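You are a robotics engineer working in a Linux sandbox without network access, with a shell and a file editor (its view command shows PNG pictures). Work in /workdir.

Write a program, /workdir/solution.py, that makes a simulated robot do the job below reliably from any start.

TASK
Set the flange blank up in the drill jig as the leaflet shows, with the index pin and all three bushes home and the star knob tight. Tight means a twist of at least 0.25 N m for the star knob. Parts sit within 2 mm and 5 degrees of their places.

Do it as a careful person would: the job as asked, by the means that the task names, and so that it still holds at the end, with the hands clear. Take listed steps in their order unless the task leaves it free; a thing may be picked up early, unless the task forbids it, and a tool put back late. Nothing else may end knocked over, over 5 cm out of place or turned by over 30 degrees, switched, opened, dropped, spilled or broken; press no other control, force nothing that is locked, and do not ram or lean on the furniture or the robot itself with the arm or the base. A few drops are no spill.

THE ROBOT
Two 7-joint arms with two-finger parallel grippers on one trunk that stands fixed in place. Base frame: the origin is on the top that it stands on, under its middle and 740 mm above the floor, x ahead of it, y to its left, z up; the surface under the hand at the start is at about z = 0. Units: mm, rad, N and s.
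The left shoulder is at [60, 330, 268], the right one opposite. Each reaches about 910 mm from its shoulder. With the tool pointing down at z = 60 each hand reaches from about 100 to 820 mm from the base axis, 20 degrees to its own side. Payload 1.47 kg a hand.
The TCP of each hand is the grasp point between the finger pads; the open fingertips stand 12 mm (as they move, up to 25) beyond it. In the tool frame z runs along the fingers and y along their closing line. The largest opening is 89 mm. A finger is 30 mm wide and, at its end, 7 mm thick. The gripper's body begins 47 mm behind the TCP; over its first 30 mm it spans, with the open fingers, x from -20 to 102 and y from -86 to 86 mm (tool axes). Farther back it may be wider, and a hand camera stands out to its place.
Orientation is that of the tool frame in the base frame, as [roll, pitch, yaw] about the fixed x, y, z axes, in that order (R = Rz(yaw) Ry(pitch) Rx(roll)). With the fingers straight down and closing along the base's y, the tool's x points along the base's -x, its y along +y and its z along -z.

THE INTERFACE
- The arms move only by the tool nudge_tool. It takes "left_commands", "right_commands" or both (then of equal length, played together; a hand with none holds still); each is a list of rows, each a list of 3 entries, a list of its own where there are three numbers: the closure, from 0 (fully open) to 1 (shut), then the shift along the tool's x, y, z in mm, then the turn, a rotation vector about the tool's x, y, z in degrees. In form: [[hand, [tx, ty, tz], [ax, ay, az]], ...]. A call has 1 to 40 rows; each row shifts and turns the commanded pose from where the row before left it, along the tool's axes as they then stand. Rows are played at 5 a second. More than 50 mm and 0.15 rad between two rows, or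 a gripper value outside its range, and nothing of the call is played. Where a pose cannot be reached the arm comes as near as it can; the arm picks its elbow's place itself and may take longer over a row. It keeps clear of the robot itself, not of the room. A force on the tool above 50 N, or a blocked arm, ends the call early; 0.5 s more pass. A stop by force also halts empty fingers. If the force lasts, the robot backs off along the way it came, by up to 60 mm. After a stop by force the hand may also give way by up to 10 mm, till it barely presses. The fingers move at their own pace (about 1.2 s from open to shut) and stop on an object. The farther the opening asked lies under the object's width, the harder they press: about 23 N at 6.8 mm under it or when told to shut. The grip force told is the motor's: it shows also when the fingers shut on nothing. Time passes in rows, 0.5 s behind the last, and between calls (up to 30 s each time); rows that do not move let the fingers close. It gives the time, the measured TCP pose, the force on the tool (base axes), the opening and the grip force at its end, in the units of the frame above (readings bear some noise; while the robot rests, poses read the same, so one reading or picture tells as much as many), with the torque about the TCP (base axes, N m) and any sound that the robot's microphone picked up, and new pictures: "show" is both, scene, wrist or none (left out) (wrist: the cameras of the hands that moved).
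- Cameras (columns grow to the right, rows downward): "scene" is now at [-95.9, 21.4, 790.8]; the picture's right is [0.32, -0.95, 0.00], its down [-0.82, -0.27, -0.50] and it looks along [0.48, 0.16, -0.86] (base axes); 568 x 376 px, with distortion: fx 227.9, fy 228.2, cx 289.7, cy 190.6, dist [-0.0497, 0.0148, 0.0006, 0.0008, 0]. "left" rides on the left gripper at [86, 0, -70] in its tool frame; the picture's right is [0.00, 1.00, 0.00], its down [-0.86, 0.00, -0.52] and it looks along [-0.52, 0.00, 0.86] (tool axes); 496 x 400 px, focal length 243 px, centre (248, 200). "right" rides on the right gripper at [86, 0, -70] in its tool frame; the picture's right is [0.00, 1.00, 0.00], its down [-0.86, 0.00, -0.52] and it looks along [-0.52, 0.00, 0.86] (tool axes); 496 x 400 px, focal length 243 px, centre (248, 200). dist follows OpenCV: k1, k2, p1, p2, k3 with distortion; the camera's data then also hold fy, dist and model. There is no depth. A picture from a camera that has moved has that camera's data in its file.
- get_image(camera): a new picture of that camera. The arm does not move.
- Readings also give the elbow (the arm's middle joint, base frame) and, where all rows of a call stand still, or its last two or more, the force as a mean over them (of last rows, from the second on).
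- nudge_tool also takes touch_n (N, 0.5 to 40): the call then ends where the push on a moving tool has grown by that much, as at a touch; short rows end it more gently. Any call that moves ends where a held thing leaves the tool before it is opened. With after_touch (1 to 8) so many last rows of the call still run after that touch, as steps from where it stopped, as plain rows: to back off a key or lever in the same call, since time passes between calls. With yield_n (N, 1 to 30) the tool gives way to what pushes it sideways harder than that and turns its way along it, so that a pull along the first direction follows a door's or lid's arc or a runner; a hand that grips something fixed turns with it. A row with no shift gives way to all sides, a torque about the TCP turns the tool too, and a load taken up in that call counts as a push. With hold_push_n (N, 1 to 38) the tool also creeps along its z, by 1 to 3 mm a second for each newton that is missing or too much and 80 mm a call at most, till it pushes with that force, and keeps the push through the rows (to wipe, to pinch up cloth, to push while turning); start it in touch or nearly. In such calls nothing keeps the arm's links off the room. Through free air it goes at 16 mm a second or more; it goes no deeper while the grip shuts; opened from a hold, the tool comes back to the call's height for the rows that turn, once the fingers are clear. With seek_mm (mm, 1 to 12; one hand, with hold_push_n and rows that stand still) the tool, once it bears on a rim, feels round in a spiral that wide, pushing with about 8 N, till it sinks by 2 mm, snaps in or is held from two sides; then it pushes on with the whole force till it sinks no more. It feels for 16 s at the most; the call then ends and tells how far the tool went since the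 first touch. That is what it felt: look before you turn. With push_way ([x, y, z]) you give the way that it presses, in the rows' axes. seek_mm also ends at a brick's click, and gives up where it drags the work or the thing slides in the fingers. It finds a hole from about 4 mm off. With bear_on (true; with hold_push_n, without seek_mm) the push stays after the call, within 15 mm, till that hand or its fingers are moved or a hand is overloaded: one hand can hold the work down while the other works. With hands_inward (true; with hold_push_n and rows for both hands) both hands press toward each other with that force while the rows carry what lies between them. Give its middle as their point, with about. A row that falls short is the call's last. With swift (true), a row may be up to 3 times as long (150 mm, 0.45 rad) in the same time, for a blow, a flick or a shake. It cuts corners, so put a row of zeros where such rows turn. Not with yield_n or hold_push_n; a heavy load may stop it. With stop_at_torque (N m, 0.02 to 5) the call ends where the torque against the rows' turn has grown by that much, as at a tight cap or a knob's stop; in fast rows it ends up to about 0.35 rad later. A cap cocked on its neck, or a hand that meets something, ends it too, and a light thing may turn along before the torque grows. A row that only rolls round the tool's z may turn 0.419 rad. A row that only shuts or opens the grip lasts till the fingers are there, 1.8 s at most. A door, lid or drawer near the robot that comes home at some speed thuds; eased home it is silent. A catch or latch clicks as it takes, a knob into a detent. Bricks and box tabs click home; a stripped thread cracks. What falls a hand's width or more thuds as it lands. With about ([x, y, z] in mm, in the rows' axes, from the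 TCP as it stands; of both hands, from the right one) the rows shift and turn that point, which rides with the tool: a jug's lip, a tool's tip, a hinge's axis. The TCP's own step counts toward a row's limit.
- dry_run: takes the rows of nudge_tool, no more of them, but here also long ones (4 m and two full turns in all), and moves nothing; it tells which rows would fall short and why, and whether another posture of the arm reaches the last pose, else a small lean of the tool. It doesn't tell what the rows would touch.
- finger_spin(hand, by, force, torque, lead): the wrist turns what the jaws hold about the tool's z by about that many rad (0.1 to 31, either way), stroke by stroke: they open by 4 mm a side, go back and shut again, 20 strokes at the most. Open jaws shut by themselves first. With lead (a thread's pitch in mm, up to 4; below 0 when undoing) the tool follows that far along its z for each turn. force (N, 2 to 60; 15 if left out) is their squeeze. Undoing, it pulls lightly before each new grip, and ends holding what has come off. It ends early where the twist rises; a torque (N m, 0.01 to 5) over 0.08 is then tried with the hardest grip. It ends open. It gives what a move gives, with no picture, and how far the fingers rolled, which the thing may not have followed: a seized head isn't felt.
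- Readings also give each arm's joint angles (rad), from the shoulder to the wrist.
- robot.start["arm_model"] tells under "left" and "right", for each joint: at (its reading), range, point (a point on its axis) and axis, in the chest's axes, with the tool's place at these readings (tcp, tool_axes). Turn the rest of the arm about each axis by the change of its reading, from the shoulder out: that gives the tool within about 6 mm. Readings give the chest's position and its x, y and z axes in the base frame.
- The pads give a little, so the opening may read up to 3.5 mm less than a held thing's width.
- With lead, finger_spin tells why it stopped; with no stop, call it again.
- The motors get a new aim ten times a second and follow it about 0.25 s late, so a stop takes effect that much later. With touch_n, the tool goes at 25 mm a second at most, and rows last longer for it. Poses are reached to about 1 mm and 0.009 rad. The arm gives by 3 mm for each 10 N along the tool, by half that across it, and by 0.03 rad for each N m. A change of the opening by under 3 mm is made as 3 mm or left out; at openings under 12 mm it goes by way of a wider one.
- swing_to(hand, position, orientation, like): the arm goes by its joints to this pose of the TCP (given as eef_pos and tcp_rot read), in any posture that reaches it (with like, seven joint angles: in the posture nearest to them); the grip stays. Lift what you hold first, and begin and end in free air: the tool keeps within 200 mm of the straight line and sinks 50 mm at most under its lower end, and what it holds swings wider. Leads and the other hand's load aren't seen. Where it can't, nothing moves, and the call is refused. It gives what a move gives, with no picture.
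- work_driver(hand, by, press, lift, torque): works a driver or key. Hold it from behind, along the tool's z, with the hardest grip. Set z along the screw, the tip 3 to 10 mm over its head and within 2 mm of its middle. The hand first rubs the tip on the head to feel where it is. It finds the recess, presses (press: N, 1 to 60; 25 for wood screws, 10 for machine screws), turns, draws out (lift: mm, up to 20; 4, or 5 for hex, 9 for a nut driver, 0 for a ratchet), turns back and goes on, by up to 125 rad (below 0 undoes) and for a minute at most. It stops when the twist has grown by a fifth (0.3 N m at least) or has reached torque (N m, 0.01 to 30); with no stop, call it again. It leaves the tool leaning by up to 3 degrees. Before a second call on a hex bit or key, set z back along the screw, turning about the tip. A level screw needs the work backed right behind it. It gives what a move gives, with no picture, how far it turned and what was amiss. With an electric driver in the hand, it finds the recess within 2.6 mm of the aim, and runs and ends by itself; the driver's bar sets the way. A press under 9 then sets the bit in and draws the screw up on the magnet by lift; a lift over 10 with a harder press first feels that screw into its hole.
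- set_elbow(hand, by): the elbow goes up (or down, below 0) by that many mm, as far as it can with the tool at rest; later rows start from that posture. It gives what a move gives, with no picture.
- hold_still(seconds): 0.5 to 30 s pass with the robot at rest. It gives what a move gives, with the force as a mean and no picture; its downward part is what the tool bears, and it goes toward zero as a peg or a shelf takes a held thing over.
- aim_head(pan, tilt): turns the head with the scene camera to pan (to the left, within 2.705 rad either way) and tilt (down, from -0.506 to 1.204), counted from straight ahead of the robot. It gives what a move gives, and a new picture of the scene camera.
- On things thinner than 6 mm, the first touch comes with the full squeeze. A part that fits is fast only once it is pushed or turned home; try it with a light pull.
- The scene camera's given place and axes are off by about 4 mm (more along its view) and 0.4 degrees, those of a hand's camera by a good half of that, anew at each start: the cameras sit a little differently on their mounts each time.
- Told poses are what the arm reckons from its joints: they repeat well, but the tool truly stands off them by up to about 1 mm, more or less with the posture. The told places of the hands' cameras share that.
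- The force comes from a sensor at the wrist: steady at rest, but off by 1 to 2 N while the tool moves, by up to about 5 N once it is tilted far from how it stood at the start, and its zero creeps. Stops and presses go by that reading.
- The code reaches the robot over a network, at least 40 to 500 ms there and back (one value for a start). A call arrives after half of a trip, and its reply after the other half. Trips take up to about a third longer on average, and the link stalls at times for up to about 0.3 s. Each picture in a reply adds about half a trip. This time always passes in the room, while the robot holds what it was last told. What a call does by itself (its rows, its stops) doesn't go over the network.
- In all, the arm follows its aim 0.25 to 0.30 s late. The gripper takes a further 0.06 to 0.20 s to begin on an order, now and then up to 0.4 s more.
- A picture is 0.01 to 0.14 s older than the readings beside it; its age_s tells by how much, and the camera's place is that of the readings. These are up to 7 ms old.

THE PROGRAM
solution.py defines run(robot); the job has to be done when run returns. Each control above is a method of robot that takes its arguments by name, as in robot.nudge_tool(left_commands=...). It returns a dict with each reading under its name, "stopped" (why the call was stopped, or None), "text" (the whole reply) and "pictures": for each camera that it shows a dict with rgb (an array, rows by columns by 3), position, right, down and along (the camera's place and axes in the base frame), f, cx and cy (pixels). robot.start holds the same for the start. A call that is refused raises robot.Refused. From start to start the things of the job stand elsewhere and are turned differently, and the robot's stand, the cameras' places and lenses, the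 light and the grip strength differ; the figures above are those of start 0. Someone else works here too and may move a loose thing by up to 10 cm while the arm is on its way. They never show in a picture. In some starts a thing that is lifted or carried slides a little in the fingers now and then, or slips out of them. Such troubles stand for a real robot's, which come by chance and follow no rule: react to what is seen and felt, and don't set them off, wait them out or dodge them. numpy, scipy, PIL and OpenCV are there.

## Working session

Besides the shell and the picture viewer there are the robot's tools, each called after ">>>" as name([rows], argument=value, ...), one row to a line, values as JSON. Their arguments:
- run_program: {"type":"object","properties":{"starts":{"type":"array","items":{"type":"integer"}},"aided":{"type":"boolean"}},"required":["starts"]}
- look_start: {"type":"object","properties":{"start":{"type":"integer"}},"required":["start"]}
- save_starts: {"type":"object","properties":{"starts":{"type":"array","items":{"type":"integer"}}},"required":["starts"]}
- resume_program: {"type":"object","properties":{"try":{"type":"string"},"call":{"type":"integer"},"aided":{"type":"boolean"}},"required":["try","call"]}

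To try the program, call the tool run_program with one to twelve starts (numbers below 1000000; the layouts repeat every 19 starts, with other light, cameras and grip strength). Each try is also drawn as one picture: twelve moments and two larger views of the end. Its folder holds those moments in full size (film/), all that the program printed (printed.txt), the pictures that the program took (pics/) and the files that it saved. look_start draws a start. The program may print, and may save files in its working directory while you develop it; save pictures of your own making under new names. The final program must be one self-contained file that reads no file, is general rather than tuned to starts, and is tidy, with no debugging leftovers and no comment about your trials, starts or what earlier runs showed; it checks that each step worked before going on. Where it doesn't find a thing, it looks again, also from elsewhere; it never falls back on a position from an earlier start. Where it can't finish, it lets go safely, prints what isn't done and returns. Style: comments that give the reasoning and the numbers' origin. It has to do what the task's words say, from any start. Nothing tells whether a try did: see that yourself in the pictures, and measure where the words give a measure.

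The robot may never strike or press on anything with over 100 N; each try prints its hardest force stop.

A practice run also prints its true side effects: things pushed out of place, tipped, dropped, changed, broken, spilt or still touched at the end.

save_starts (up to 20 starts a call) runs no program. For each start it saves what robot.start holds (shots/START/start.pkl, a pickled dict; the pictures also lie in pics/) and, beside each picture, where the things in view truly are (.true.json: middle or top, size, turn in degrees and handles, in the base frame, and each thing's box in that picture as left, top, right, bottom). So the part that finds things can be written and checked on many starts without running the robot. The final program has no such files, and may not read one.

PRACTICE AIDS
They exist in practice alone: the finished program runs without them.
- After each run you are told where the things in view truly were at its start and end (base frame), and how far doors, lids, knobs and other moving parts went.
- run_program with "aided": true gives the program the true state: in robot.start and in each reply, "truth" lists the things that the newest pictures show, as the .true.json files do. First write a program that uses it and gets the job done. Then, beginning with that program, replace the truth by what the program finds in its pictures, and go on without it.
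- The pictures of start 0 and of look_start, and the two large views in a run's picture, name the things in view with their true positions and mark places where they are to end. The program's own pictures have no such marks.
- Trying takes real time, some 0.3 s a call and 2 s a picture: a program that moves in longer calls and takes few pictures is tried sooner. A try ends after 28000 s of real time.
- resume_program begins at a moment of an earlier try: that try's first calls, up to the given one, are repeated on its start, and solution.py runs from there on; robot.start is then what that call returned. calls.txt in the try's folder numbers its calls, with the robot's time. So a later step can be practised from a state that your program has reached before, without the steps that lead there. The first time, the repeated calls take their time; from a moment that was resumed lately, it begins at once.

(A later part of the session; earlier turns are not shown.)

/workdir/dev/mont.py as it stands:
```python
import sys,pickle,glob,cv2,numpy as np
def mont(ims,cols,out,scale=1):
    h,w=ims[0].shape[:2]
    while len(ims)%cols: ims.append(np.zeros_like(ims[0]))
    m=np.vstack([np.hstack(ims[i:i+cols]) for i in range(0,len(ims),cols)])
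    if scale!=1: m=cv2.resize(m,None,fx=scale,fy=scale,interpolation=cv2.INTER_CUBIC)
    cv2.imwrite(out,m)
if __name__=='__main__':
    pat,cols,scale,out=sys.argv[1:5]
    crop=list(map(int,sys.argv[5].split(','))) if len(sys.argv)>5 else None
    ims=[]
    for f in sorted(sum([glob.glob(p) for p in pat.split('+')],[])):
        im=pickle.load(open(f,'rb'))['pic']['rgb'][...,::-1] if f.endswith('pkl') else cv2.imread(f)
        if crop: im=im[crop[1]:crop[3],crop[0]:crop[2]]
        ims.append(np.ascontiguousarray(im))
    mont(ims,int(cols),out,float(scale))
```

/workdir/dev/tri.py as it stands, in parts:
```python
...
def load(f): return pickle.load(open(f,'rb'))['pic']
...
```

>>> run_program(starts=[0,21,22,23,30,36], aided=true)

```text
start 0: the program ran to its end; ended at 44 s after 19 calls; force stops 0; side effects: none; picture: runs/011_start0/film.png
truly, at the start (base frame, mm): flange blank middle [253.0, 158.0, 15.0], turned -47.0 degrees; jig plate middle [443.0, 390.0, 13.0], turned -25.0 degrees; drill bush middle [584.0, -144.0, 12.0], turned 88.0 degrees; drill bush middle [495.0, -13.0, 10.0], turned 91.0 degrees; drill bush middle [200.0, -3.0, 12.0], turned -114.0 degrees; index pin middle [498.0, 77.0, 22.0], turned 100.0 degrees; clamp washer middle [480.0, 189.0, 5.0], turned 124.0 degrees; star knob middle [250.0, -93.0, 14.0], turned 124.0 degrees; bush block middle [441.0, -77.0, 11.0], turned -88.0 degrees; flange jig leaflet middle [668.0, 189.0, 133.0], turned -87.0 degrees
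truly, at the end (base frame, mm): flange blank middle [253.0, 158.0, 15.0], turned -47.0 degrees; jig plate middle [443.0, 390.0, 13.0], turned -25.0 degrees; drill bush middle [584.0, -144.0, 12.0], turned 88.0 degrees; drill bush middle [495.0, -13.0, 10.0], turned 91.0 degrees; drill bush middle [200.0, -3.0, 12.0], turned -114.0 degrees; index pin middle [498.0, 77.0, 22.0], turned 100.0 degrees; clamp washer middle [480.0, 189.0, 5.0], turned 124.0 degrees; star knob middle [250.0, -93.0, 14.0], turned 124.0 degrees; flange jig leaflet middle [668.0, 189.0, 133.0], turned -87.0 degrees; bush block middle [441.0, -77.0, 11.0], turned -88.0 degrees
] 1.6
left [316.7 342.5 300.2] 15 -25 err [ 0.1 -0.  -0.4] [-0.     -0.0055 -0.0025] None [1.171, -0.798, -0.918, 2.169, -0.314, 1.857, -2.391] 3.5
left [297.4 599.8 300.2] 55 -25 err [-0.  -0.8 -0.4] [-0.0012  0.0048 -0.0033] None [0.93, -0.843, -1.283, 1.801, -0.506, 1.96, -2.388] 6.4
left [493.4 609.1 316.1] 43 -10 err [0.1 0.3 0.1] [0.0001 0.0007 0.    ] None [1.639, -0.805, -1.599, 1.344, -0.707, 1.848, -2.492] 9.1
right [ 312.1 -423.8  300.2] -30 -25 err [-0.6 -0.1 -0.6] [ 0.0006 -0.0019  0.0002] None [0.281, -0.419, -0.565, 2.152, -0.089, 1.766, -2.824] 11.6
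right [ 516.3 -429.3  316.1] -24 -10 err [ 0.3  0.2 -0.3] [-0.003   0.0019  0.0012] None [0.328, 0.129, -0.602, 1.634, 0.094, 1.576, -3.012] 13.6
right [ 522.5 -160.   316.1] 0 -10 err [ 0.4 -0.9 -0.1] [-0.0016  0.0005  0.0009] None [0.576, 0.204, -0.29, 1.522, 0.105, 1.593, -2.861] 16.5
right [522.5  80.  316.1] 0 -10 err [-0.3 -1.  -0. ] [-0.0016 -0.0015  0.0009] None [0.714, 0.902, -0.157, 0.421, 0.237, 1.962, -2.459] 18.8
right [318.4  80.  300.2] 0 -25 err [ 0.1  0.2 -0.5] [0.0033 0.0017 0.0021] None [0.96, 0.253, -0.141, 1.524, 0.354, 1.67, -2.344] 21.6
right [ 318.4 -160.   300.2] 0 -25 err [ 0.  -0.3 -0.2] [ 0.0051 -0.0003 -0.0008] None [0.836, -0.269, -0.356, 2.079, 0.12, 1.695, -2.641] 23.5
right [250. -93. 130.] 0 0 err [ 0.1  0.  -0.3] [0.0006 0.002  0.0004] None [0.909, -0.426, -0.016, 2.758, -0.009, 0.812, -2.241] 25.6
right [200.  -3. 130.] 0 0 err [ 0.2  0.4 -0.5] [0.0006 0.002  0.0004] None [1.018, -0.232, 0.15, 2.59, 0.049, 0.782, -2.014] 27.3
right [253. 158. 130.] 0 0 err [ 0.3 -0.1 -0.5] [-0.0016  0.002   0.0004] None [1.019, 0.298, 0.188, 1.962, -0.07, 0.888, -1.899] 29.1
right [498.  77. 130.] 0 0 err [-0.3  0.  -0.2] [0.0006 0.002  0.0004] None [0.707, 0.522, 0.051, 1.618, -0.03, 1.004, -2.375] 31.6
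right [495. -13. 130.] 0 0 err [-0.2  0.3 -0.4] [0.0006 0.002  0.0004] None [0.592, 0.333, 0.042, 1.906, -0.016, 0.904, -2.501] 33.1
right [ 584. -144.  130.] 0 0 err [-0.1  0.1  0.1] [0.0006 0.002  0.0004] None [0.431, 0.389, -0.101, 1.824, 0.049, 0.932, -2.834] 35.5
right [ 280. -620.  320.] -68 0 err [-0.6 -0.1 -1.3] [ 0.0014 -0.0033  0.    ] None [-0.145, -0.503, -0.613, 2.157, -0.283, 1.412, -2.609] 39.6
left [443. 390. 130.] 24 0 err [ 0.1  0.1 -0.5] [0.0015 0.0006 0.0014] None [1.347, -0.869, -1.377, 2.409, -0.946, 1.182, -2.166] 42.0
left [480. 189. 130.] 0 0 err [ 0.4 -0.2 -0.4] [ 0.0016  0.002  -0.0016] None [2.042, -0.794, -1.553, 2.218, -0.901, 1.148, -2.168] 44.1

start 21: the program ran to its end; ended at 45 s after 19 calls; force stops 0; side effects: none; picture: runs/011_start21/film.png
truly, at the start (base frame, mm): flange blank middle [483.0, 303.0, 15.0], turned 93.0 degrees; jig plate middle [439.0, 103.0, 13.0], turned -79.0 degrees; drill bush middle [598.0, -333.0, 12.0], turned -132.0 degrees; drill bush middle [466.0, -160.0, 12.0], turned 113.0 degrees; drill bush middle [471.0, -110.0, 12.0], turned 54.0 degrees; clamp washer middle [330.0, -323.0, 5.0], turned 155.0 degrees; star knob middle [247.0, -145.0, 14.0], turned -83.0 degrees; bush block middle [460.0, -320.0, 11.0], turned -90.0 degrees; flange jig leaflet middle [653.0, -16.0, 133.0], turned -94.0 degrees
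truly, at the end (base frame, mm): flange blank middle [483.0, 303.0, 15.0], turned 93.0 degrees; jig plate middle [439.0, 103.0, 13.0], turned -79.0 degrees; drill bush middle [598.0, -333.0, 12.0], turned -132.0 degrees; index pin middle [213.0, -402.0, 22.0], turned -141.0 degrees; clamp washer middle [330.0, -323.0, 5.0], turned 155.0 degrees; star knob middle [247.0, -145.0, 14.0], turned -83.0 degrees; bush block middle [460.0, -320.0, 11.0], turned -90.0 degrees
err [-0.4 -0.4  0.1] [-0.0028 -0.0021  0.0013] None [0.173, -0.398, -0.237, 2.189, 0.01, 1.765, -2.906] 4.3
left [297.4 599.8 300.2] 55 -25 err [-0.9  0.4 -0.3] [-0.0007 -0.0034  0.0047] None [-0.145, -0.047, -0.719, 1.848, 0.019, 1.759, -3.028] 6.6
left [493.4 609.1 316.1] 43 -10 err [-0.3  0.1 -0.4] [ 0.0015 -0.0007  0.005 ] None [-0.257, 0.307, -0.412, 1.398, 0.136, 1.635, -3.058] 8.5
right [ 312.1 -423.8  300.2] -30 -25 err [-0.5 -0.4 -0. ] [ 0.0027 -0.0019  0.0014] None [0.986, -0.834, -0.981, 2.122, -0.365, 1.892, -2.379] 10.4
right [ 516.3 -429.3  316.1] -24 -10 err [ 0.5  0.4 -0.1] [-0.0021 -0.0008 -0.0032] None [1.719, -0.585, -1.553, 1.607, -0.489, 1.691, -2.534] 12.3
right [ 522.5 -160.   316.1] 0 -10 err [-0.8  0.3  0.1] [-0.0016 -0.0015  0.0009] None [2.419, -0.592, -1.686, 1.504, -0.475, 1.693, -2.421] 14.4
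right [522.5  80.  316.1] 0 -10 err [ -0.1 -74.6  -0.4] [-0.0006 -0.0015  0.0007] None [3.061, -0.899, -1.709, 1.045, -0.766, 1.883, -2.11] 16.2
right [318.4  80.  300.2] 0 -25 err [-1.4 -0.2  1.2] [ 0.0005 -0.0013 -0.0018] None [2.971, -0.901, -1.508, 1.513, -0.469, 1.723, -1.695] 18.1
right [ 318.4 -160.   300.2] 0 -25 err [-1.1  0.1  0.8] [ 0.0014 -0.0013 -0.0023] None [2.11, -1.084, -1.065, 2.04, -0.476, 1.878, -1.84] 20.1
right [ 247. -145.  130.] 0 0 err [-1.1 -0.1  1.2] [0.0056 0.002  0.0004] None [1.878, -1.197, -1.056, 2.794, -0.969, 1.377, -1.569] 22.0
right [ 330. -323.  130.] -14 0 err [-1.1 -0.6  0.3] [0.0015 0.0038 0.0003] None [1.297, -1.44, -1.129, 2.745, -1.11, 1.616, -1.965] 24.1
right [ 466. -160.  130.] 0 0 err [-0.4  0.4  0.8] [ 0.0004  0.002  -0.0016] None [2.15, -1.19, -1.422, 2.194, -1.175, 1.466, -1.93] 26.2
right [ 471. -110.  130.] 0 0 err [-0.3 -0.3  1. ] [ 0.0004  0.002  -0.0016] None [2.32, -1.173, -1.466, 2.1, -1.173, 1.459, -1.864] 27.8
right [439. 103. 130.] 0 0 err [-0.7  0.   0.5] [ 0.0004  0.002  -0.0016] None [3.025, -1.145, -1.662, 1.648, -1.148, 1.457, -1.655] 29.9
right [ 598. -333.  130.] -15 0 err [-1.2 -0.7  0.1] [0.0021 0.0015 0.0008] None [2.04, -1.232, -1.534, 1.813, -1.232, 1.524, -2.164] 33.8
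right [ 280. -620.  320.] -68 0 err [1.4 0.1 0.2] [0.0017 0.0011 0.003 ] None [0.86, -1.288, -0.873, 2.049, -0.942, 2.004, -1.948] 37.7
left [483. 303. 130.] 11 0 err [0.2 0.2 0. ] [-0.0022  0.0026  0.0025] None [0.131, -0.009, -0.068, 2.354, 0.002, 0.799, -2.88] 40.4
left [ 213. -402.  130.] 0 0 err [14.8 36.4 -0.8] [-0.0036  0.002   0.0126] None [1.244, 1.183, 0.342, 0.503, -0.314, 1.478, -1.721] 44.6

start 22: the program ran to its end; ended at 38 s after 19 calls; force stops 0; side effects: none; picture: runs/011_start22/film.png
truly, at the start (base frame, mm): flange blank middle [244.0, 172.0, 15.0], turned 121.0 degrees; jig plate middle [392.0, 365.0, 13.0], turned 111.0 degrees; drill bush middle [311.0, -47.0, 12.0], turned -56.0 degrees; drill bush middle [285.0, -109.0, 12.0], turned 124.0 degrees; drill bush middle [479.0, 44.0, 12.0], turned 148.0 degrees; index pin middle [414.0, -83.0, 22.0], turned -179.0 degrees; clamp washer middle [260.0, -168.0, 5.0], turned -107.0 degrees; star knob middle [561.0, -253.0, 14.0], turned 21.0 degrees; bush block middle [460.0, -220.0, 11.0], turned -90.0 degrees; flange jig leaflet middle [670.0, 52.0, 133.0], turned -92.0 degrees
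truly, at the end (base frame, mm): flange blank middle [244.0, 172.0, 15.0], turned 121.0 degrees; jig plate middle [392.0, 365.0, 13.0], turned 111.0 degrees; drill bush middle [311.0, -47.0, 12.0], turned -56.0 degrees; drill bush middle [285.0, -109.0, 12.0], turned 124.0 degrees; drill bush middle [479.0, 44.0, 12.0], turned 148.0 degrees; index pin middle [414.0, -83.0, 22.0], turned -179.0 degrees; clamp washer middle [260.0, -168.0, 5.0], turned -107.0 degrees; star knob middle [561.0, -253.0, 14.0], turned 21.0 degrees; chip brush middle [688.0, 525.0, 6.0], turned -72.0 degrees; flange jig leaflet middle [670.0, 52.0, 133.0], turned -92.0 degrees
0.  -0.4  0.3] [-0.0003 -0.0004 -0.003 ] None [0.419, -0.429, -0.433, 2.187, -0.045, 1.768, -2.824] 3.7
left [297.4 599.8 300.2] 55 -25 err [0.3 0.7 0.9] [ 0.0036 -0.0042 -0.0001] None [0.164, -0.065, -1.011, 1.843, 0.002, 1.761, -3.009] 5.9
left [493.4 609.1 316.1] 43 -10 err [0.6 0.3 0.1] [-0.0036 -0.0013  0.0028] None [-0.258, 0.314, -0.412, 1.388, 0.141, 1.642, -3.061] 7.8
right [ 312.1 -423.8  300.2] -30 -25 err [-1.3  0.2 -0.1] [ 0.0003 -0.0006 -0.0054] None [0.97, -0.82, -0.976, 2.126, -0.356, 1.885, -2.388] 9.8
right [ 516.3 -429.3  316.1] -24 -10 err [-0.  -0.2  0.7] [-0.0008  0.002  -0.0042] None [1.719, -0.564, -1.571, 1.607, -0.466, 1.688, -2.55] 11.7
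right [ 522.5 -160.   316.1] 0 -10 err [-0.2  0.5 -0.4] [-0.0016 -0.0025 -0.0003] None [2.424, -0.585, -1.698, 1.503, -0.468, 1.689, -2.426] 13.9
right [522.5  80.  316.1] 0 -10 err [ -0.1 -74.    0.1] [ 0.0004 -0.0035  0.0015] None [3.06, -0.941, -1.641, 1.037, -0.831, 1.913, -2.087] 15.6
right [318.4  80.  300.2] 0 -25 err [0.7 0.3 0.1] [ 0.0005 -0.0003 -0.0048] None [2.981, -0.963, -1.464, 1.504, -0.529, 1.747, -1.653] 17.6
right [ 318.4 -160.   300.2] 0 -25 err [-0.8  0.3 -0.1] [ 0.0014 -0.0013 -0.0073] None [2.161, -1.164, -1.051, 2.035, -0.52, 1.916, -1.77] 19.4
right [ 260. -168.  130.] 0 0 err [-1.1  1.3  0.1] [ 0.0016 -0.     -0.0056] None [1.854, -1.344, -1.087, 2.796, -1.042, 1.51, -1.587] 21.3
right [ 285. -109.  130.] 0 0 err [-0.7  1.2  0. ] [ 0.0016 -0.     -0.0056] None [2.119, -1.199, -1.208, 2.62, -1.077, 1.419, -1.506] 22.8
right [311. -47. 130.] 0 0 err [ 0.   0.7 -0.3] [ 0.0016 -0.     -0.0066] None [2.381, -1.105, -1.339, 2.419, -1.091, 1.367, -1.473] 24.2
right [414. -83. 130.] 0 0 err [-0.1 -0.1 -0.1] [ 0.0016 -0.     -0.0066] None [2.323, -1.141, -1.426, 2.231, -1.143, 1.417, -1.724] 25.9
right [479.  44. 130.] 0 0 err [-0.3 -0.3 -0.2] [ 0.0016 -0.     -0.0056] None [2.854, -1.136, -1.642, 1.716, -1.148, 1.445, -1.752] 27.5
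right [244. 172. 130.] 0 0 err [ 84.2 -45.6   0.5] [-0.0006 -0.002  -0.0066] None [3.061, -1.105, -1.606, 1.855, -1.131, 1.415, -1.401] 29.0
right [ 561. -253.  130.] -6 0 err [ 0.4  0.5 -2.2] [0.0019 0.0028 0.0027] None [2.112, -1.223, -1.506, 1.936, -1.22, 1.506, -2.129] 32.4
right [ 280. -620.  320.] -68 0 err [ 0.2 -0.4 -1.7] [ 0.0064 -0.0024  0.002 ] None [0.887, -1.332, -0.86, 2.049, -0.967, 2.039, -1.925] 35.5
left [392. 365. 130.] 21 0 err [ 0.2  0.  -0.4] [ 0.0022 -0.0013 -0.0022] None [0.035, -0.314, -0.141, 2.665, -0.066, 0.789, -2.829] 37.9

start 23: the program ran to its end; ended at 49 s after 19 calls; force stops 0; side effects: none; picture: runs/011_start23/film.png
truly, at the start (base frame, mm): flange blank middle [228.0, 294.0, 15.0], turned -88.0 degrees; jig plate middle [292.0, 522.0, 13.0], turned -155.0 degrees; drill bush middle [131.0, 110.0, 12.0], turned -163.0 degrees; drill bush middle [432.0, 152.0, 12.0], turned 168.0 degrees; drill bush middle [429.0, -233.0, 12.0], turned 74.0 degrees; index pin middle [171.0, -103.0, 22.0], turned 2.0 degrees; clamp washer middle [417.0, 44.0, 5.0], turned -12.0 degrees; star knob middle [112.0, -18.0, 14.0], turned -62.0 degrees; bush block middle [360.0, -120.0, 11.0], turned -90.0 degrees; flange jig leaflet middle [576.0, 130.0, 133.0], turned -89.0 degrees
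truly, at the end (base frame, mm): flange blank middle [228.0, 294.0, 15.0], turned -88.0 degrees; jig plate middle [292.0, 522.0, 13.0], turned -155.0 degrees; drill bush middle [131.0, 110.0, 12.0], turned -163.0 degrees; drill bush middle [432.0, 152.0, 12.0], turned 168.0 degrees; drill bush middle [429.0, -233.0, 12.0], turned 74.0 degrees; index pin middle [171.0, -103.0, 22.0], turned 2.0 degrees; clamp washer middle [417.0, 44.0, 5.0], turned -12.0 degrees; star knob middle [112.0, -18.0, 14.0], turned -62.0 degrees; chip brush middle [588.0, 625.0, 6.0], turned -72.0 degrees
342.5 300.2] 15 -25 err [-0.3 -0.4 -0.2] [ 0.001   0.002  -0.0009] None [0.778, -0.536, -0.702, 2.183, -0.143, 1.785, -2.665] 3.9
left [297.4 599.8 300.2] 55 -25 err [-0.5  0.2  0.2] [-0.0012  0.0013  0.0001] None [0.721, -0.377, -1.388, 1.836, -0.213, 1.799, -2.751] 6.4
left [493.4 609.1 316.1] 43 -10 err [ 0.  -0.6 -0.6] [0.0008 0.0014 0.0019] None [1.689, -0.576, -1.887, 1.375, -0.461, 1.723, -2.639] 8.8
right [ 312.1 -423.8  300.2] -30 -25 err [-0.1 -0.6 -0.3] [ 0.0016 -0.0001 -0.0038] None [0.274, -0.414, -0.562, 2.149, -0.086, 1.768, -2.826] 11.9
right [ 516.3 -429.3  316.1] -24 -10 err [-0.5 -0.1  0.5] [ 0.0008 -0.002  -0.0027] None [0.319, 0.122, -0.595, 1.637, 0.094, 1.574, -3.009] 14.9
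right [ 522.5 -160.   316.1] 0 -10 err [0.2 0.  0.1] [-0.0035  0.0025 -0.001 ] None [0.569, 0.204, -0.281, 1.52, 0.103, 1.597, -2.857] 18.0
right [522.5  80.  316.1] 0 -10 err [-0.4 -0.3 -0.6] [ 0.0006  0.0005 -0.0005] None [0.709, 0.897, -0.129, 0.429, 0.218, 1.955, -2.456] 20.5
right [318.4  80.  300.2] 0 -25 err [ 0.  -0.2  0.1] [ 0.0004  0.0007 -0.0006] None [0.845, 0.248, -0.002, 1.525, 0.323, 1.663, -2.318] 23.0
right [ 318.4 -160.   300.2] 0 -25 err [-0.2 -0.3  0.4] [ 0.0014  0.0007 -0.0011] None [0.702, -0.257, -0.237, 2.075, 0.141, 1.703, -2.665] 25.3
right [ 429. -233.  130.] 0 0 err [-0.1  0.   0.5] [ 0.0016 -0.002  -0.0008] None [0.586, -0.155, -0.33, 2.506, -0.07, 0.782, -2.826] 27.7
right [417.  44. 130.] 0 0 err [-1.   0.3 -0.2] [-0.0016 -0.      0.0036] None [0.833, 0.269, -0.024, 1.997, 0.007, 0.878, -2.339] 30.2
right [432. 152. 130.] 0 0 err [-0.7 -0.2  0. ] [-0.0016 -0.      0.0036] None [0.937, 0.559, -0.03, 1.557, 0.017, 1.028, -2.241] 32.2
right [228. 294. 130.] 0 0 err [-0.5  0.4  0.1] [-0.0016 -0.      0.0016] None [1.276, 0.702, 0.049, 1.323, -0.035, 1.119, -1.817] 34.8
right [131. 110. 130.] 0 0 err [ 0.  -0.5 -0.1] [-0.0016  0.002   0.0016] None [1.276, 0.056, 0.134, 2.279, -0.009, 0.81, -1.726] 37.3
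right [112. -18. 130.] 0 0 err [ 0.2 -0.5  0.1] [-0.0016  0.002   0.0016] None [1.342, -0.379, 0.065, 2.719, 0.035, 0.803, -1.766] 39.4
right [ 171. -103.  130.] 0 0 err [0.8 1.2 0.6] [-0.0016  0.002   0.0016] None [1.199, -0.656, -0.093, 2.902, -0.072, 0.895, -1.972] 42.2
right [ 280. -620.  320.] -68 0 err [1.3 0.4 0.2] [0.0013 0.0022 0.    ] None [0.632, -1.035, -0.925, 2.084, -0.777, 1.773, -2.117] 46.2
left [292. 522. 130.] 55 0 err [ 0.  -1.1 -0.3] [-0.0009 -0.0013 -0.0005] None [0.265, -0.733, -0.965, 2.723, -0.7, 1.018, -2.327] 48.6

start 30: the program ran to its end; ended at 54 s after 20 calls; force stops 0; side effects: none; picture: runs/011_start30/film.png
truly, at the start (base frame, mm): flange blank middle [274.0, 479.0, 15.0], turned -41.0 degrees; jig plate middle [433.0, 437.0, 13.0], turned -90.0 degrees; drill bush middle [494.0, -90.0, 12.0], turned -36.0 degrees; drill bush middle [482.0, 108.0, 12.0], turned 27.0 degrees; drill bush middle [211.0, 140.0, 12.0], turned -107.0 degrees; index pin middle [270.0, 1.0, 31.0], turned 145.0 degrees; clamp washer middle [267.0, 10.0, 5.0], turned -71.0 degrees; star knob middle [247.0, 281.0, 14.0], turned -111.0 degrees; bush block middle [410.0, -70.0, 11.0], turned -90.0 degrees; flange jig leaflet middle [622.0, 210.0, 133.0], turned -91.0 degrees; chip brush middle [638.0, 675.0, 6.0], turned -72.0 degrees
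truly, at the end (base frame, mm): flange blank middle [274.0, 479.0, 15.0], turned -41.0 degrees; jig plate middle [433.0, 437.0, 13.0], turned -90.0 degrees; drill bush middle [494.0, -90.0, 12.0], turned -36.0 degrees; drill bush middle [482.0, 108.0, 12.0], turned 27.0 degrees; drill bush middle [211.0, 140.0, 12.0], turned -107.0 degrees; index pin middle [270.0, 1.0, 31.0], turned 145.0 degrees; clamp washer middle [267.0, 10.0, 5.0], turned -71.0 degrees; star knob middle [247.0, 281.0, 14.0], turned -111.0 degrees; chip brush middle [638.0, 675.0, 6.0], turned -72.0 degrees; flange jig leaflet middle [622.0, 210.0, 133.0], turned -91.0 degrees
eft [316.7 342.5 300.2] 15 -25 err [-0.6 -0.2  0.1] [ 0.0009 -0.0053  0.002 ] None [0.087, -0.396, -0.166, 2.192, 0.026, 1.763, -2.93] 12.6
left [297.4 599.8 300.2] 55 -25 err [-0.9  0.7 -0. ] [-0.0026 -0.0044 -0.0014] None [-0.23, -0.042, -0.637, 1.845, 0.024, 1.763, -3.039] 15.0
left [493.4 609.1 316.1] 43 -10 err [-0.2 -0.7  0.5] [-0.0022 -0.0028 -0.0022] None [-0.262, 0.307, -0.407, 1.395, 0.138, 1.639, -3.063] 17.2
right [ 312.1 -423.8  300.2] -30 -25 err [ 0.6  0.6 -0.8] [ 0.0006 -0.0019 -0.0018] None [0.316, -0.422, -0.592, 2.15, -0.094, 1.766, -2.808] 21.0
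right [ 516.3 -429.3  316.1] -24 -10 err [-0.   0.4 -0.6] [0.0018 0.003  0.0005] None [0.356, 0.136, -0.639, 1.63, 0.105, 1.58, -3.018] 23.8
right [ 522.5 -160.   316.1] 0 -10 err [ 0.1  0.9 -0.4] [ 0.0016 -0.0035  0.0013] None [0.606, 0.202, -0.323, 1.525, 0.113, 1.588, -2.866] 26.0
right [522.5  80.  316.1] 0 -10 err [-1.2  0.4 -0.4] [ 0.0006 -0.0035  0.0015] None [0.731, 0.864, -0.188, 0.492, 0.257, 1.929, -2.471] 28.3
right [318.4  80.  300.2] 0 -25 err [-0.3  0.2 -0.7] [-0.0005 -0.0003 -0.0003] None [0.84, 0.251, 0.003, 1.524, 0.321, 1.663, -2.316] 30.4
right [ 318.4 -160.   300.2] 0 -25 err [ 0.1  0.3 -0.3] [-0.0004  0.0017 -0.0004] None [0.677, -0.251, -0.215, 2.073, 0.145, 1.703, -2.672] 32.6
right [270.   1. 130.] 0 0 err [-0.1  0.6 -0.5] [ 0.0016  0.002  -0.0006] None [0.843, -0.112, 0.162, 2.47, 0.03, 0.782, -2.159] 34.8
right [267.  10. 130.] 0 0 err [ 0.1  0.5 -0.4] [ 0.0016  0.002  -0.0006] None [0.85, -0.093, 0.173, 2.449, 0.026, 0.782, -2.14] 36.2
right [211. 140. 130.] 0 0 err [ 0.  -0.1 -0.4] [ 0.0016  0.002  -0.0006] None [0.97, 0.208, 0.3, 2.094, -0.079, 0.848, -1.827] 38.1
right [247. 281. 130.] 0 0 err [0.3 0.2 0.5] [ 0.0016  0.002  -0.0006] None [1.1, 0.682, 0.244, 1.375, -0.169, 1.103, -1.775] 40.1
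right [482. 108. 130.] 0 0 err [0.4 0.5 0.2] [ 0.0016  0.003  -0.0006] None [0.67, 0.565, 0.168, 1.555, -0.101, 1.03, -2.278] 42.7
right [494. -90. 130.] 0 0 err [-0.1  0.2 -0.1] [ 0.0016  0.002  -0.0006] None [0.377, 0.208, 0.131, 2.082, -0.031, 0.853, -2.615] 45.0
right [ 280. -620.  320.] -68 0 err [ 0.5  1.  -1.4] [-0.0025  0.0007  0.    ] None [-0.209, -0.482, -0.56, 2.161, -0.255, 1.403, -2.632] 49.7
left [433. 437. 130.] 31 0 err [-0.1 -0.4  0. ] [ 0.0014  0.0008 -0.0016] None [-0.045, -0.129, -0.232, 2.485, -0.044, 0.784, -2.847] 52.0
left [274. 479. 130.] 50 0 err [-0.1 -0.2 -0.5] [-0.0023 -0.0027 -0.0004] None [-0.311, -0.649, -0.326, 2.883, -0.246, 0.895, -2.69] 54.1

start 36: the program ran to its end; ended at 43 s after 19 calls; force stops 0; side effects: none; picture: runs/011_start36/film.png
truly, at the start (base frame, mm): flange blank middle [542.0, 573.0, 15.0], turned 64.0 degrees; jig plate middle [353.0, 391.0, 13.0], turned 100.0 degrees; drill bush middle [517.0, 150.0, 12.0], turned -91.0 degrees; drill bush middle [284.0, -116.0, 12.0], turned -174.0 degrees; drill bush middle [560.0, -267.0, 12.0], turned -53.0 degrees; index pin middle [348.0, 30.0, 22.0], turned -42.0 degrees; clamp washer middle [218.0, 32.0, 5.0], turned 18.0 degrees; star knob middle [564.0, -164.0, 14.0], turned -92.0 degrees; bush block middle [460.0, -70.0, 11.0], turned -90.0 degrees; flange jig leaflet middle [653.0, 253.0, 133.0], turned -82.0 degrees
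truly, at the end (base frame, mm): flange blank middle [542.0, 573.0, 15.0], turned 64.0 degrees; jig plate middle [353.0, 391.0, 13.0], turned 100.0 degrees; drill bush middle [517.0, 150.0, 12.0], turned -91.0 degrees; clamp washer middle [218.0, 32.0, 5.0], turned 18.0 degrees; flange jig leaflet middle [653.0, 253.0, 133.0], turned -82.0 degrees; bush block middle [460.0, -70.0, 11.0], turned -90.0 degrees
00.2] 15 -25 err [-0.1  0.5  0.6] [ 0.0012 -0.0031 -0.0004] None [0.887, -0.592, -0.771, 2.18, -0.185, 1.798, -2.602] 3.6
left [297.4 599.8 300.2] 55 -25 err [-0.8  0.1  0.3] [-0.0022 -0.0002  0.0039] None [0.785, -0.522, -1.365, 1.829, -0.304, 1.833, -2.637] 5.9
left [493.4 609.1 316.1] 43 -10 err [-0.4  0.   0.3] [ 0.0003  0.0049 -0.0025] None [1.669, -0.641, -1.798, 1.36, -0.534, 1.761, -2.599] 7.9
right [ 312.1 -423.8  300.2] -30 -25 err [-0.8 -0.4 -0.2] [-0.0035  0.0005 -0.0026] None [0.262, -0.412, -0.55, 2.15, -0.086, 1.768, -2.826] 10.6
right [ 516.3 -429.3  316.1] -24 -10 err [-0.   0.5  0.1] [-0.0026  0.0028  0.0052] None [0.311, 0.127, -0.583, 1.632, 0.091, 1.58, -3.011] 12.5
right [ 522.5 -160.   316.1] 0 -10 err [-0.3  0.8 -0.1] [-0.0006 -0.0035  0.0005] None [0.564, 0.197, -0.271, 1.529, 0.103, 1.587, -2.855] 14.8
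right [522.5  80.  316.1] 0 -10 err [-0.3 -0.4 -1.1] [-0.0016 -0.0005  0.0007] None [0.709, 0.894, -0.129, 0.435, 0.216, 1.953, -2.454] 16.9
right [318.4  80.  300.2] 0 -25 err [-0.3  0.3 -0.6] [-0.0014 -0.0003 -0.0029] None [0.836, 0.251, 0.009, 1.524, 0.319, 1.662, -2.313] 18.9
right [ 318.4 -160.   300.2] 0 -25 err [-0.4  0.  -0.5] [-0.0014 -0.0003 -0.0029] None [0.695, -0.255, -0.229, 2.077, 0.141, 1.702, -2.663] 20.9
right [ 284. -116.  130.] 0 0 err [-0.6  0.1 -0.5] [ 0.0016  0.002  -0.0036] None [0.745, -0.405, 0.017, 2.742, 0.014, 0.805, -2.384] 22.9
right [348.  30. 130.] 0 0 err [-0.1  0.7 -0.3] [ 0.0016  0.002  -0.0036] None [0.792, 0.105, 0.105, 2.22, -0.012, 0.817, -2.232] 24.8
right [218.  32. 130.] 0 0 err [-0.1  0.1 -0.4] [ 0.0016  0.002  -0.0056] None [0.911, -0.105, 0.248, 2.461, 0.04, 0.782, -2.009] 26.5
right [ 564. -164.  130.] 0 0 err [ 0.1  0.2 -0.6] [-0.0006  0.     -0.0016] None [0.459, 0.314, -0.152, 1.939, 0.061, 0.894, -2.864] 29.8
right [ 560. -267.  130.] -8 0 err [-0.2  0.3 -0.3] [-0.0003  0.0021  0.0019] None [0.403, 0.241, -0.291, 2.049, 0.091, 0.864, -2.946] 32.3
right [ 280. -620.  320.] -68 0 err [-1.1  0.2 -0.3] [0.0049 0.0013 0.    ] None [-0.103, -0.515, -0.641, 2.15, -0.298, 1.428, -2.592] 35.6
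left [542. 573. 130.] 42 0 err [ 0.   0.4 -0.2] [ 0.0001 -0.0026  0.0028] None [1.672, -0.737, -1.922, 1.852, -0.771, 1.127, -2.374] 37.8
left [353. 391. 130.] 27 0 err [-0.4  0.5  0.6] [ 0.0059  0.0007 -0.0005] None [0.778, -0.77, -0.984, 2.723, -0.738, 1.051, -2.297] 40.3
left [517. 150. 130.] 0 0 err [0.4 0.6 0.8] [0.0006 0.004  0.0004] None [2.426, -0.461, -1.962, 2.073, -0.524, 0.955, -2.393] 42.9
```

```bash
cd /workdir && python3 dev/mont.py 'runs/011_start23/shot*survey.pkl' 4 1 pics/a.png
```

```text
(no output)
```

View /workdir/pics/a.png

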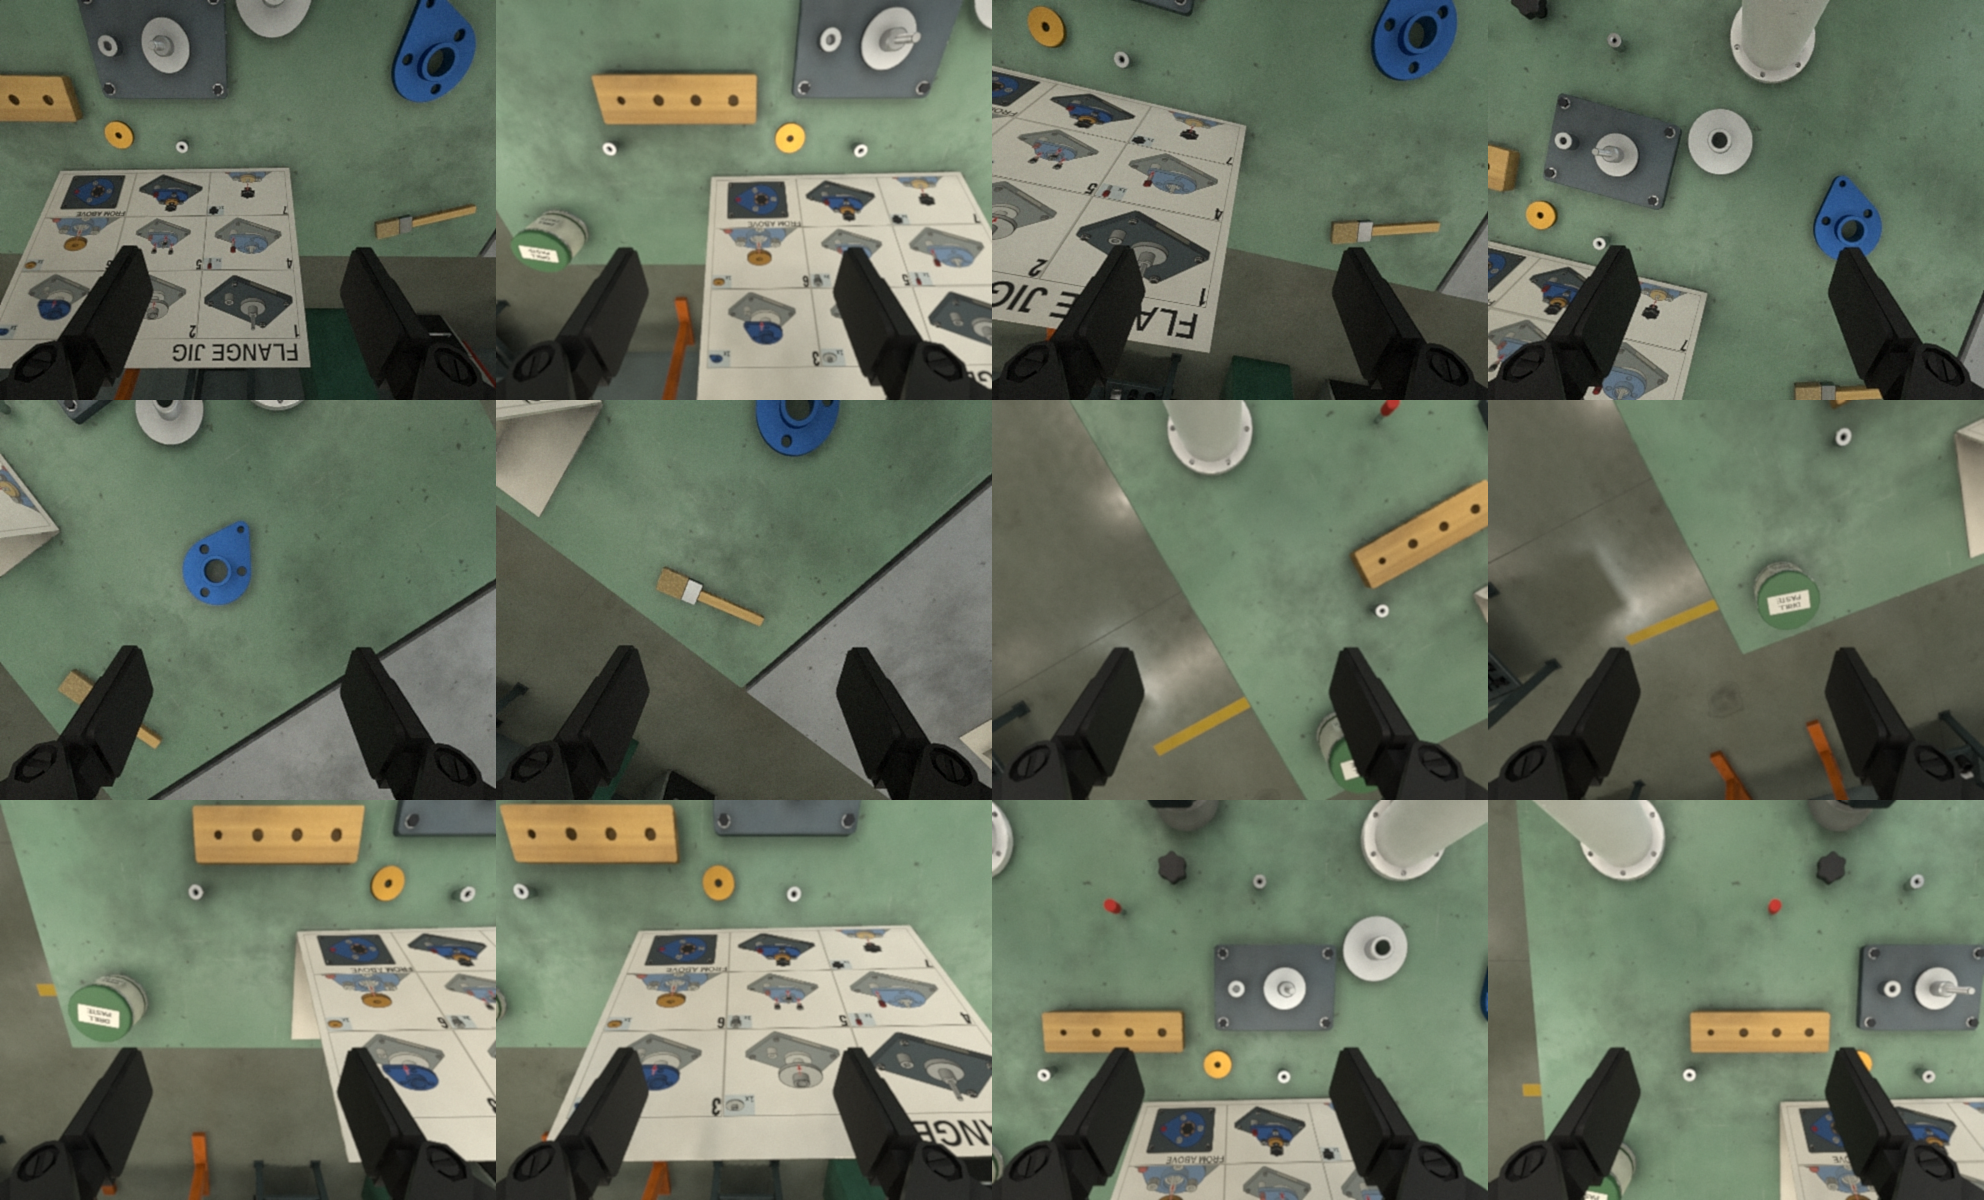

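```bash
cd /workdir && cat > /tmp/c.py <<'E'
import pickle,glob,numpy as np,cv2,collections
S=collections.defaultdict(list); tabs=collections.defaultdict(list)
def bench(rgb):
    px=cv2.blur(rgb,(3,3))[:236:3,::3].reshape(-1,3).astype(float)+1
    c=np.log(px[:,1:2]/px[:,::2]); ok=(c.min(1)>.08)&(px[:,1]>35)
    return np.median(px[ok],0),ok.mean()
for f in sorted(glob.glob('runs/011_*/shot*.pkl')+glob.glob('runs/008_*/shot*over.pkl')+glob.glob('runs/007_*/shot*.pkl')+glob.glob('runs/004_*/shot*.pkl')):
    d=pickle.load(open(f,'rb')); p=d['pic']; t,fr=bench(p['rgb']); tabs[f.split('/')[1],d.get('hand')].append(t)
    im=cv2.blur(p['rgb'].astype(np.float32),(2,2))/t*[.76,1,.79]
    R=np.array([p['right'],p['down'],p['along']])
    def samp(P):
        q=R@(np.array(P)-p['position']); u,v=q[:2]/q[2]*p['f']+[248,200]
        if q[2]>0 and 5<u<490 and 5<v<232: return im[int(v),int(u)]
    for th in d.get('truth') or []:
        x,y,z=th['centre']; n=th['name']
        if th['tilt'] or z>35: continue
        pts={'flange blank':[(0,36,10),(0,-36,10)],'jig plate':[(0,0,12)][:0],'drill bush':[(0,7,23),(0,-7,23)],'index pin':[(0,0,44)],'clamp washer':[(0,14,9),(0,-14,9)],'star knob':[(0,0,28)],'bush block':[(20,0,21)]}.get(n,[])
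        if n=='jig plate':
            a=np.radians(th['yaw']); pts=[(38*np.cos(a),38*np.sin(a),12)]
        for q in pts:
            c=samp([x+q[0],y+q[1],q[2]])
            if c is not None: S[n].append(c)
        if n=='bush block':
            c=samp([x-70+45,y+270+40,16]) if abs(th['yaw']+90)<.5 else None
            if c is not None: S['base'].append(c)
        if n=='drill bush':
            for q in [(25,0),(0,25),(-25,0),(0,-25)]:
                c=samp([x+q[0],y+q[1],0])
                if c is not None: S['table'].append(c)
for k,v in tabs.items():
    v=np.array(v); print(k,np.median(v,0).round(),'G range',v[:,1].min(),v[:,1].max(),'r/g',(v[:,0]/v[:,1]).min().round(2),(v[:,0]/v[:,1]).max().round(2),'b/g',(v[:,2]/v[:,1]).min().round(2),(v[:,2]/v[:,1]).max().round(2))
for k,v in S.items():
    v=np.array(v); L=v.mean(1); gr=(v[:,1]-(v[:,0]+v[:,2])/2)/(L+.1); wm=(v[:,0]-v[:,2])/(L+.1)
    print(k,len(v),'rgb',np.median(v,0).round(2),'L',np.percentile(L,[2,10,50,90,98]).round(2),'green',np.percentile(gr,[2,10,50,90,98]).round(2),'warm',np.percentile(wm,[2,10,50,90,98]).round(2))
E
python3 /tmp/c.py
```

```text
('004_start1', None) [104. 120.  96.] G range 101.0 132.0 r/g 0.84 0.91 b/g 0.78 0.81
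('007_start13', 'left') [104. 127. 105.] G range 116.0 145.0 r/g 0.81 0.83 b/g 0.82 0.84
('007_start13', 'right') [ 78. 100.  84.] G range 86.0 118.0 r/g 0.78 0.81 b/g 0.83 0.85
('008_start12', 'left') [ 80. 102.  85.] G range 101.0 116.0 r/g 0.77 0.79 b/g 0.82 0.84
('008_start12', 'right') [76. 95. 78.] G range 87.0 105.0 r/g 0.79 0.8 b/g 0.81 0.83
('011_start0', 'left') [ 89. 108.  92.] G range 102.0 111.0 r/g 0.81 0.83 b/g 0.85 0.86
('011_start0', 'right') [ 92. 110.  91.] G range 101.0 122.0 r/g 0.82 0.85 b/g 0.82 0.84
('011_start21', 'left') [ 89. 110.  91.] G range 106.0 116.0 r/g 0.81 0.82 b/g 0.83 0.84
('011_start21', 'right') [ 89. 109.  90.] G range 94.0 120.0 r/g 0.81 0.84 b/g 0.82 0.84
('011_start22', 'left') [102. 128. 107.] G range 112.0 135.0 r/g 0.79 0.81 b/g 0.83 0.85
('011_start22', 'right') [ 98. 118.  98.] G range 102.0 130.0 r/g 0.81 0.84 b/g 0.82 0.84
('011_start23', 'left') [ 94. 114.  94.] G range 107.0 127.0 r/g 0.82 0.84 b/g 0.81 0.82
('011_start23', 'right') [118. 138. 113.] G range 128.0 149.0 r/g 0.84 0.87 b/g 0.81 0.82
('011_start30', 'left') [ 98. 116.  92.] G range 110.0 120.0 r/g 0.84 0.85 b/g 0.79 0.8
('011_start30', 'right') [ 89. 107.  85.] G range 94.0 117.0 r/g 0.82 0.84 b/g 0.79 0.8
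('011_start36', 'left') [ 90. 114.  96.] G range 103.0 122.0 r/g 0.79 0.81 b/g 0.84 0.85
('011_start36', 'right') [ 87. 110.  92.] G range 100.0 117.0 r/g 0.78 0.8 b/g 0.83 0.85
table 560 rgb [0.72 0.93 0.74] L [0.55 0.67 0.8  0.92 1.36] green [0.08 0.1  0.23 0.25 0.25] warm [-0.11 -0.05 -0.03 -0.01  0.  ]
drill bush 260 rgb [1.31 1.44 1.32] L [0.64 0.96 1.35 1.68 1.8 ] green [0.07 0.08 0.09 0.11 0.21] warm [-0.05 -0.03 -0.01  0.01  0.03]
base 53 rgb [0.64 0.78 0.77] L [0.57 0.64 0.73 0.79 0.84] green [-0.02  0.08  0.09  0.1   0.11] warm [-0.95 -0.17 -0.14 -0.1  -0.09]
jig plate 42 rgb [0.37 0.76 1.18] L [0.64 0.71 0.77 0.83 0.87] green [-0.04 -0.04 -0.03 -0.01 -0.  ] warm [-0.96 -0.96 -0.94 -0.89 -0.81]
flange blank 69 rgb [1.36 1.49 1.37] L [1.1  1.2  1.41 1.58 1.69] green [0.07 0.07 0.08 0.09 0.09] warm [-0.04 -0.02 -0.    0.01  0.02]
star knob 37 rgb [0.43 0.46 0.42] L [0.26 0.37 0.44 0.52 0.54] green [0.05 0.06 0.08 0.1  0.11] warm [-0.06 -0.01  0.01  0.03  0.04]
bush block 39 rgb [1.21 1.06 0.61] L [0.83 0.91 0.96 1.01 1.05] green [0.12 0.12 0.13 0.14 0.15] warm [0.54 0.56 0.58 0.6  0.6 ]
clamp washer 97 rgb [1.35 1.12 0.45] L [0.65 0.75 0.98 1.21 1.26] green [-0.45  0.17  0.2   0.21  0.27] warm [0.71 0.79 0.85 0.89 1.07]
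index pin 37 rgb [1.21 0.46 0.39] L [0.57 0.62 0.69 0.76 0.78] green [-0.49 -0.48 -0.41 -0.37 -0.3 ] warm [0.83 0.92 1.01 1.13 1.16]
```

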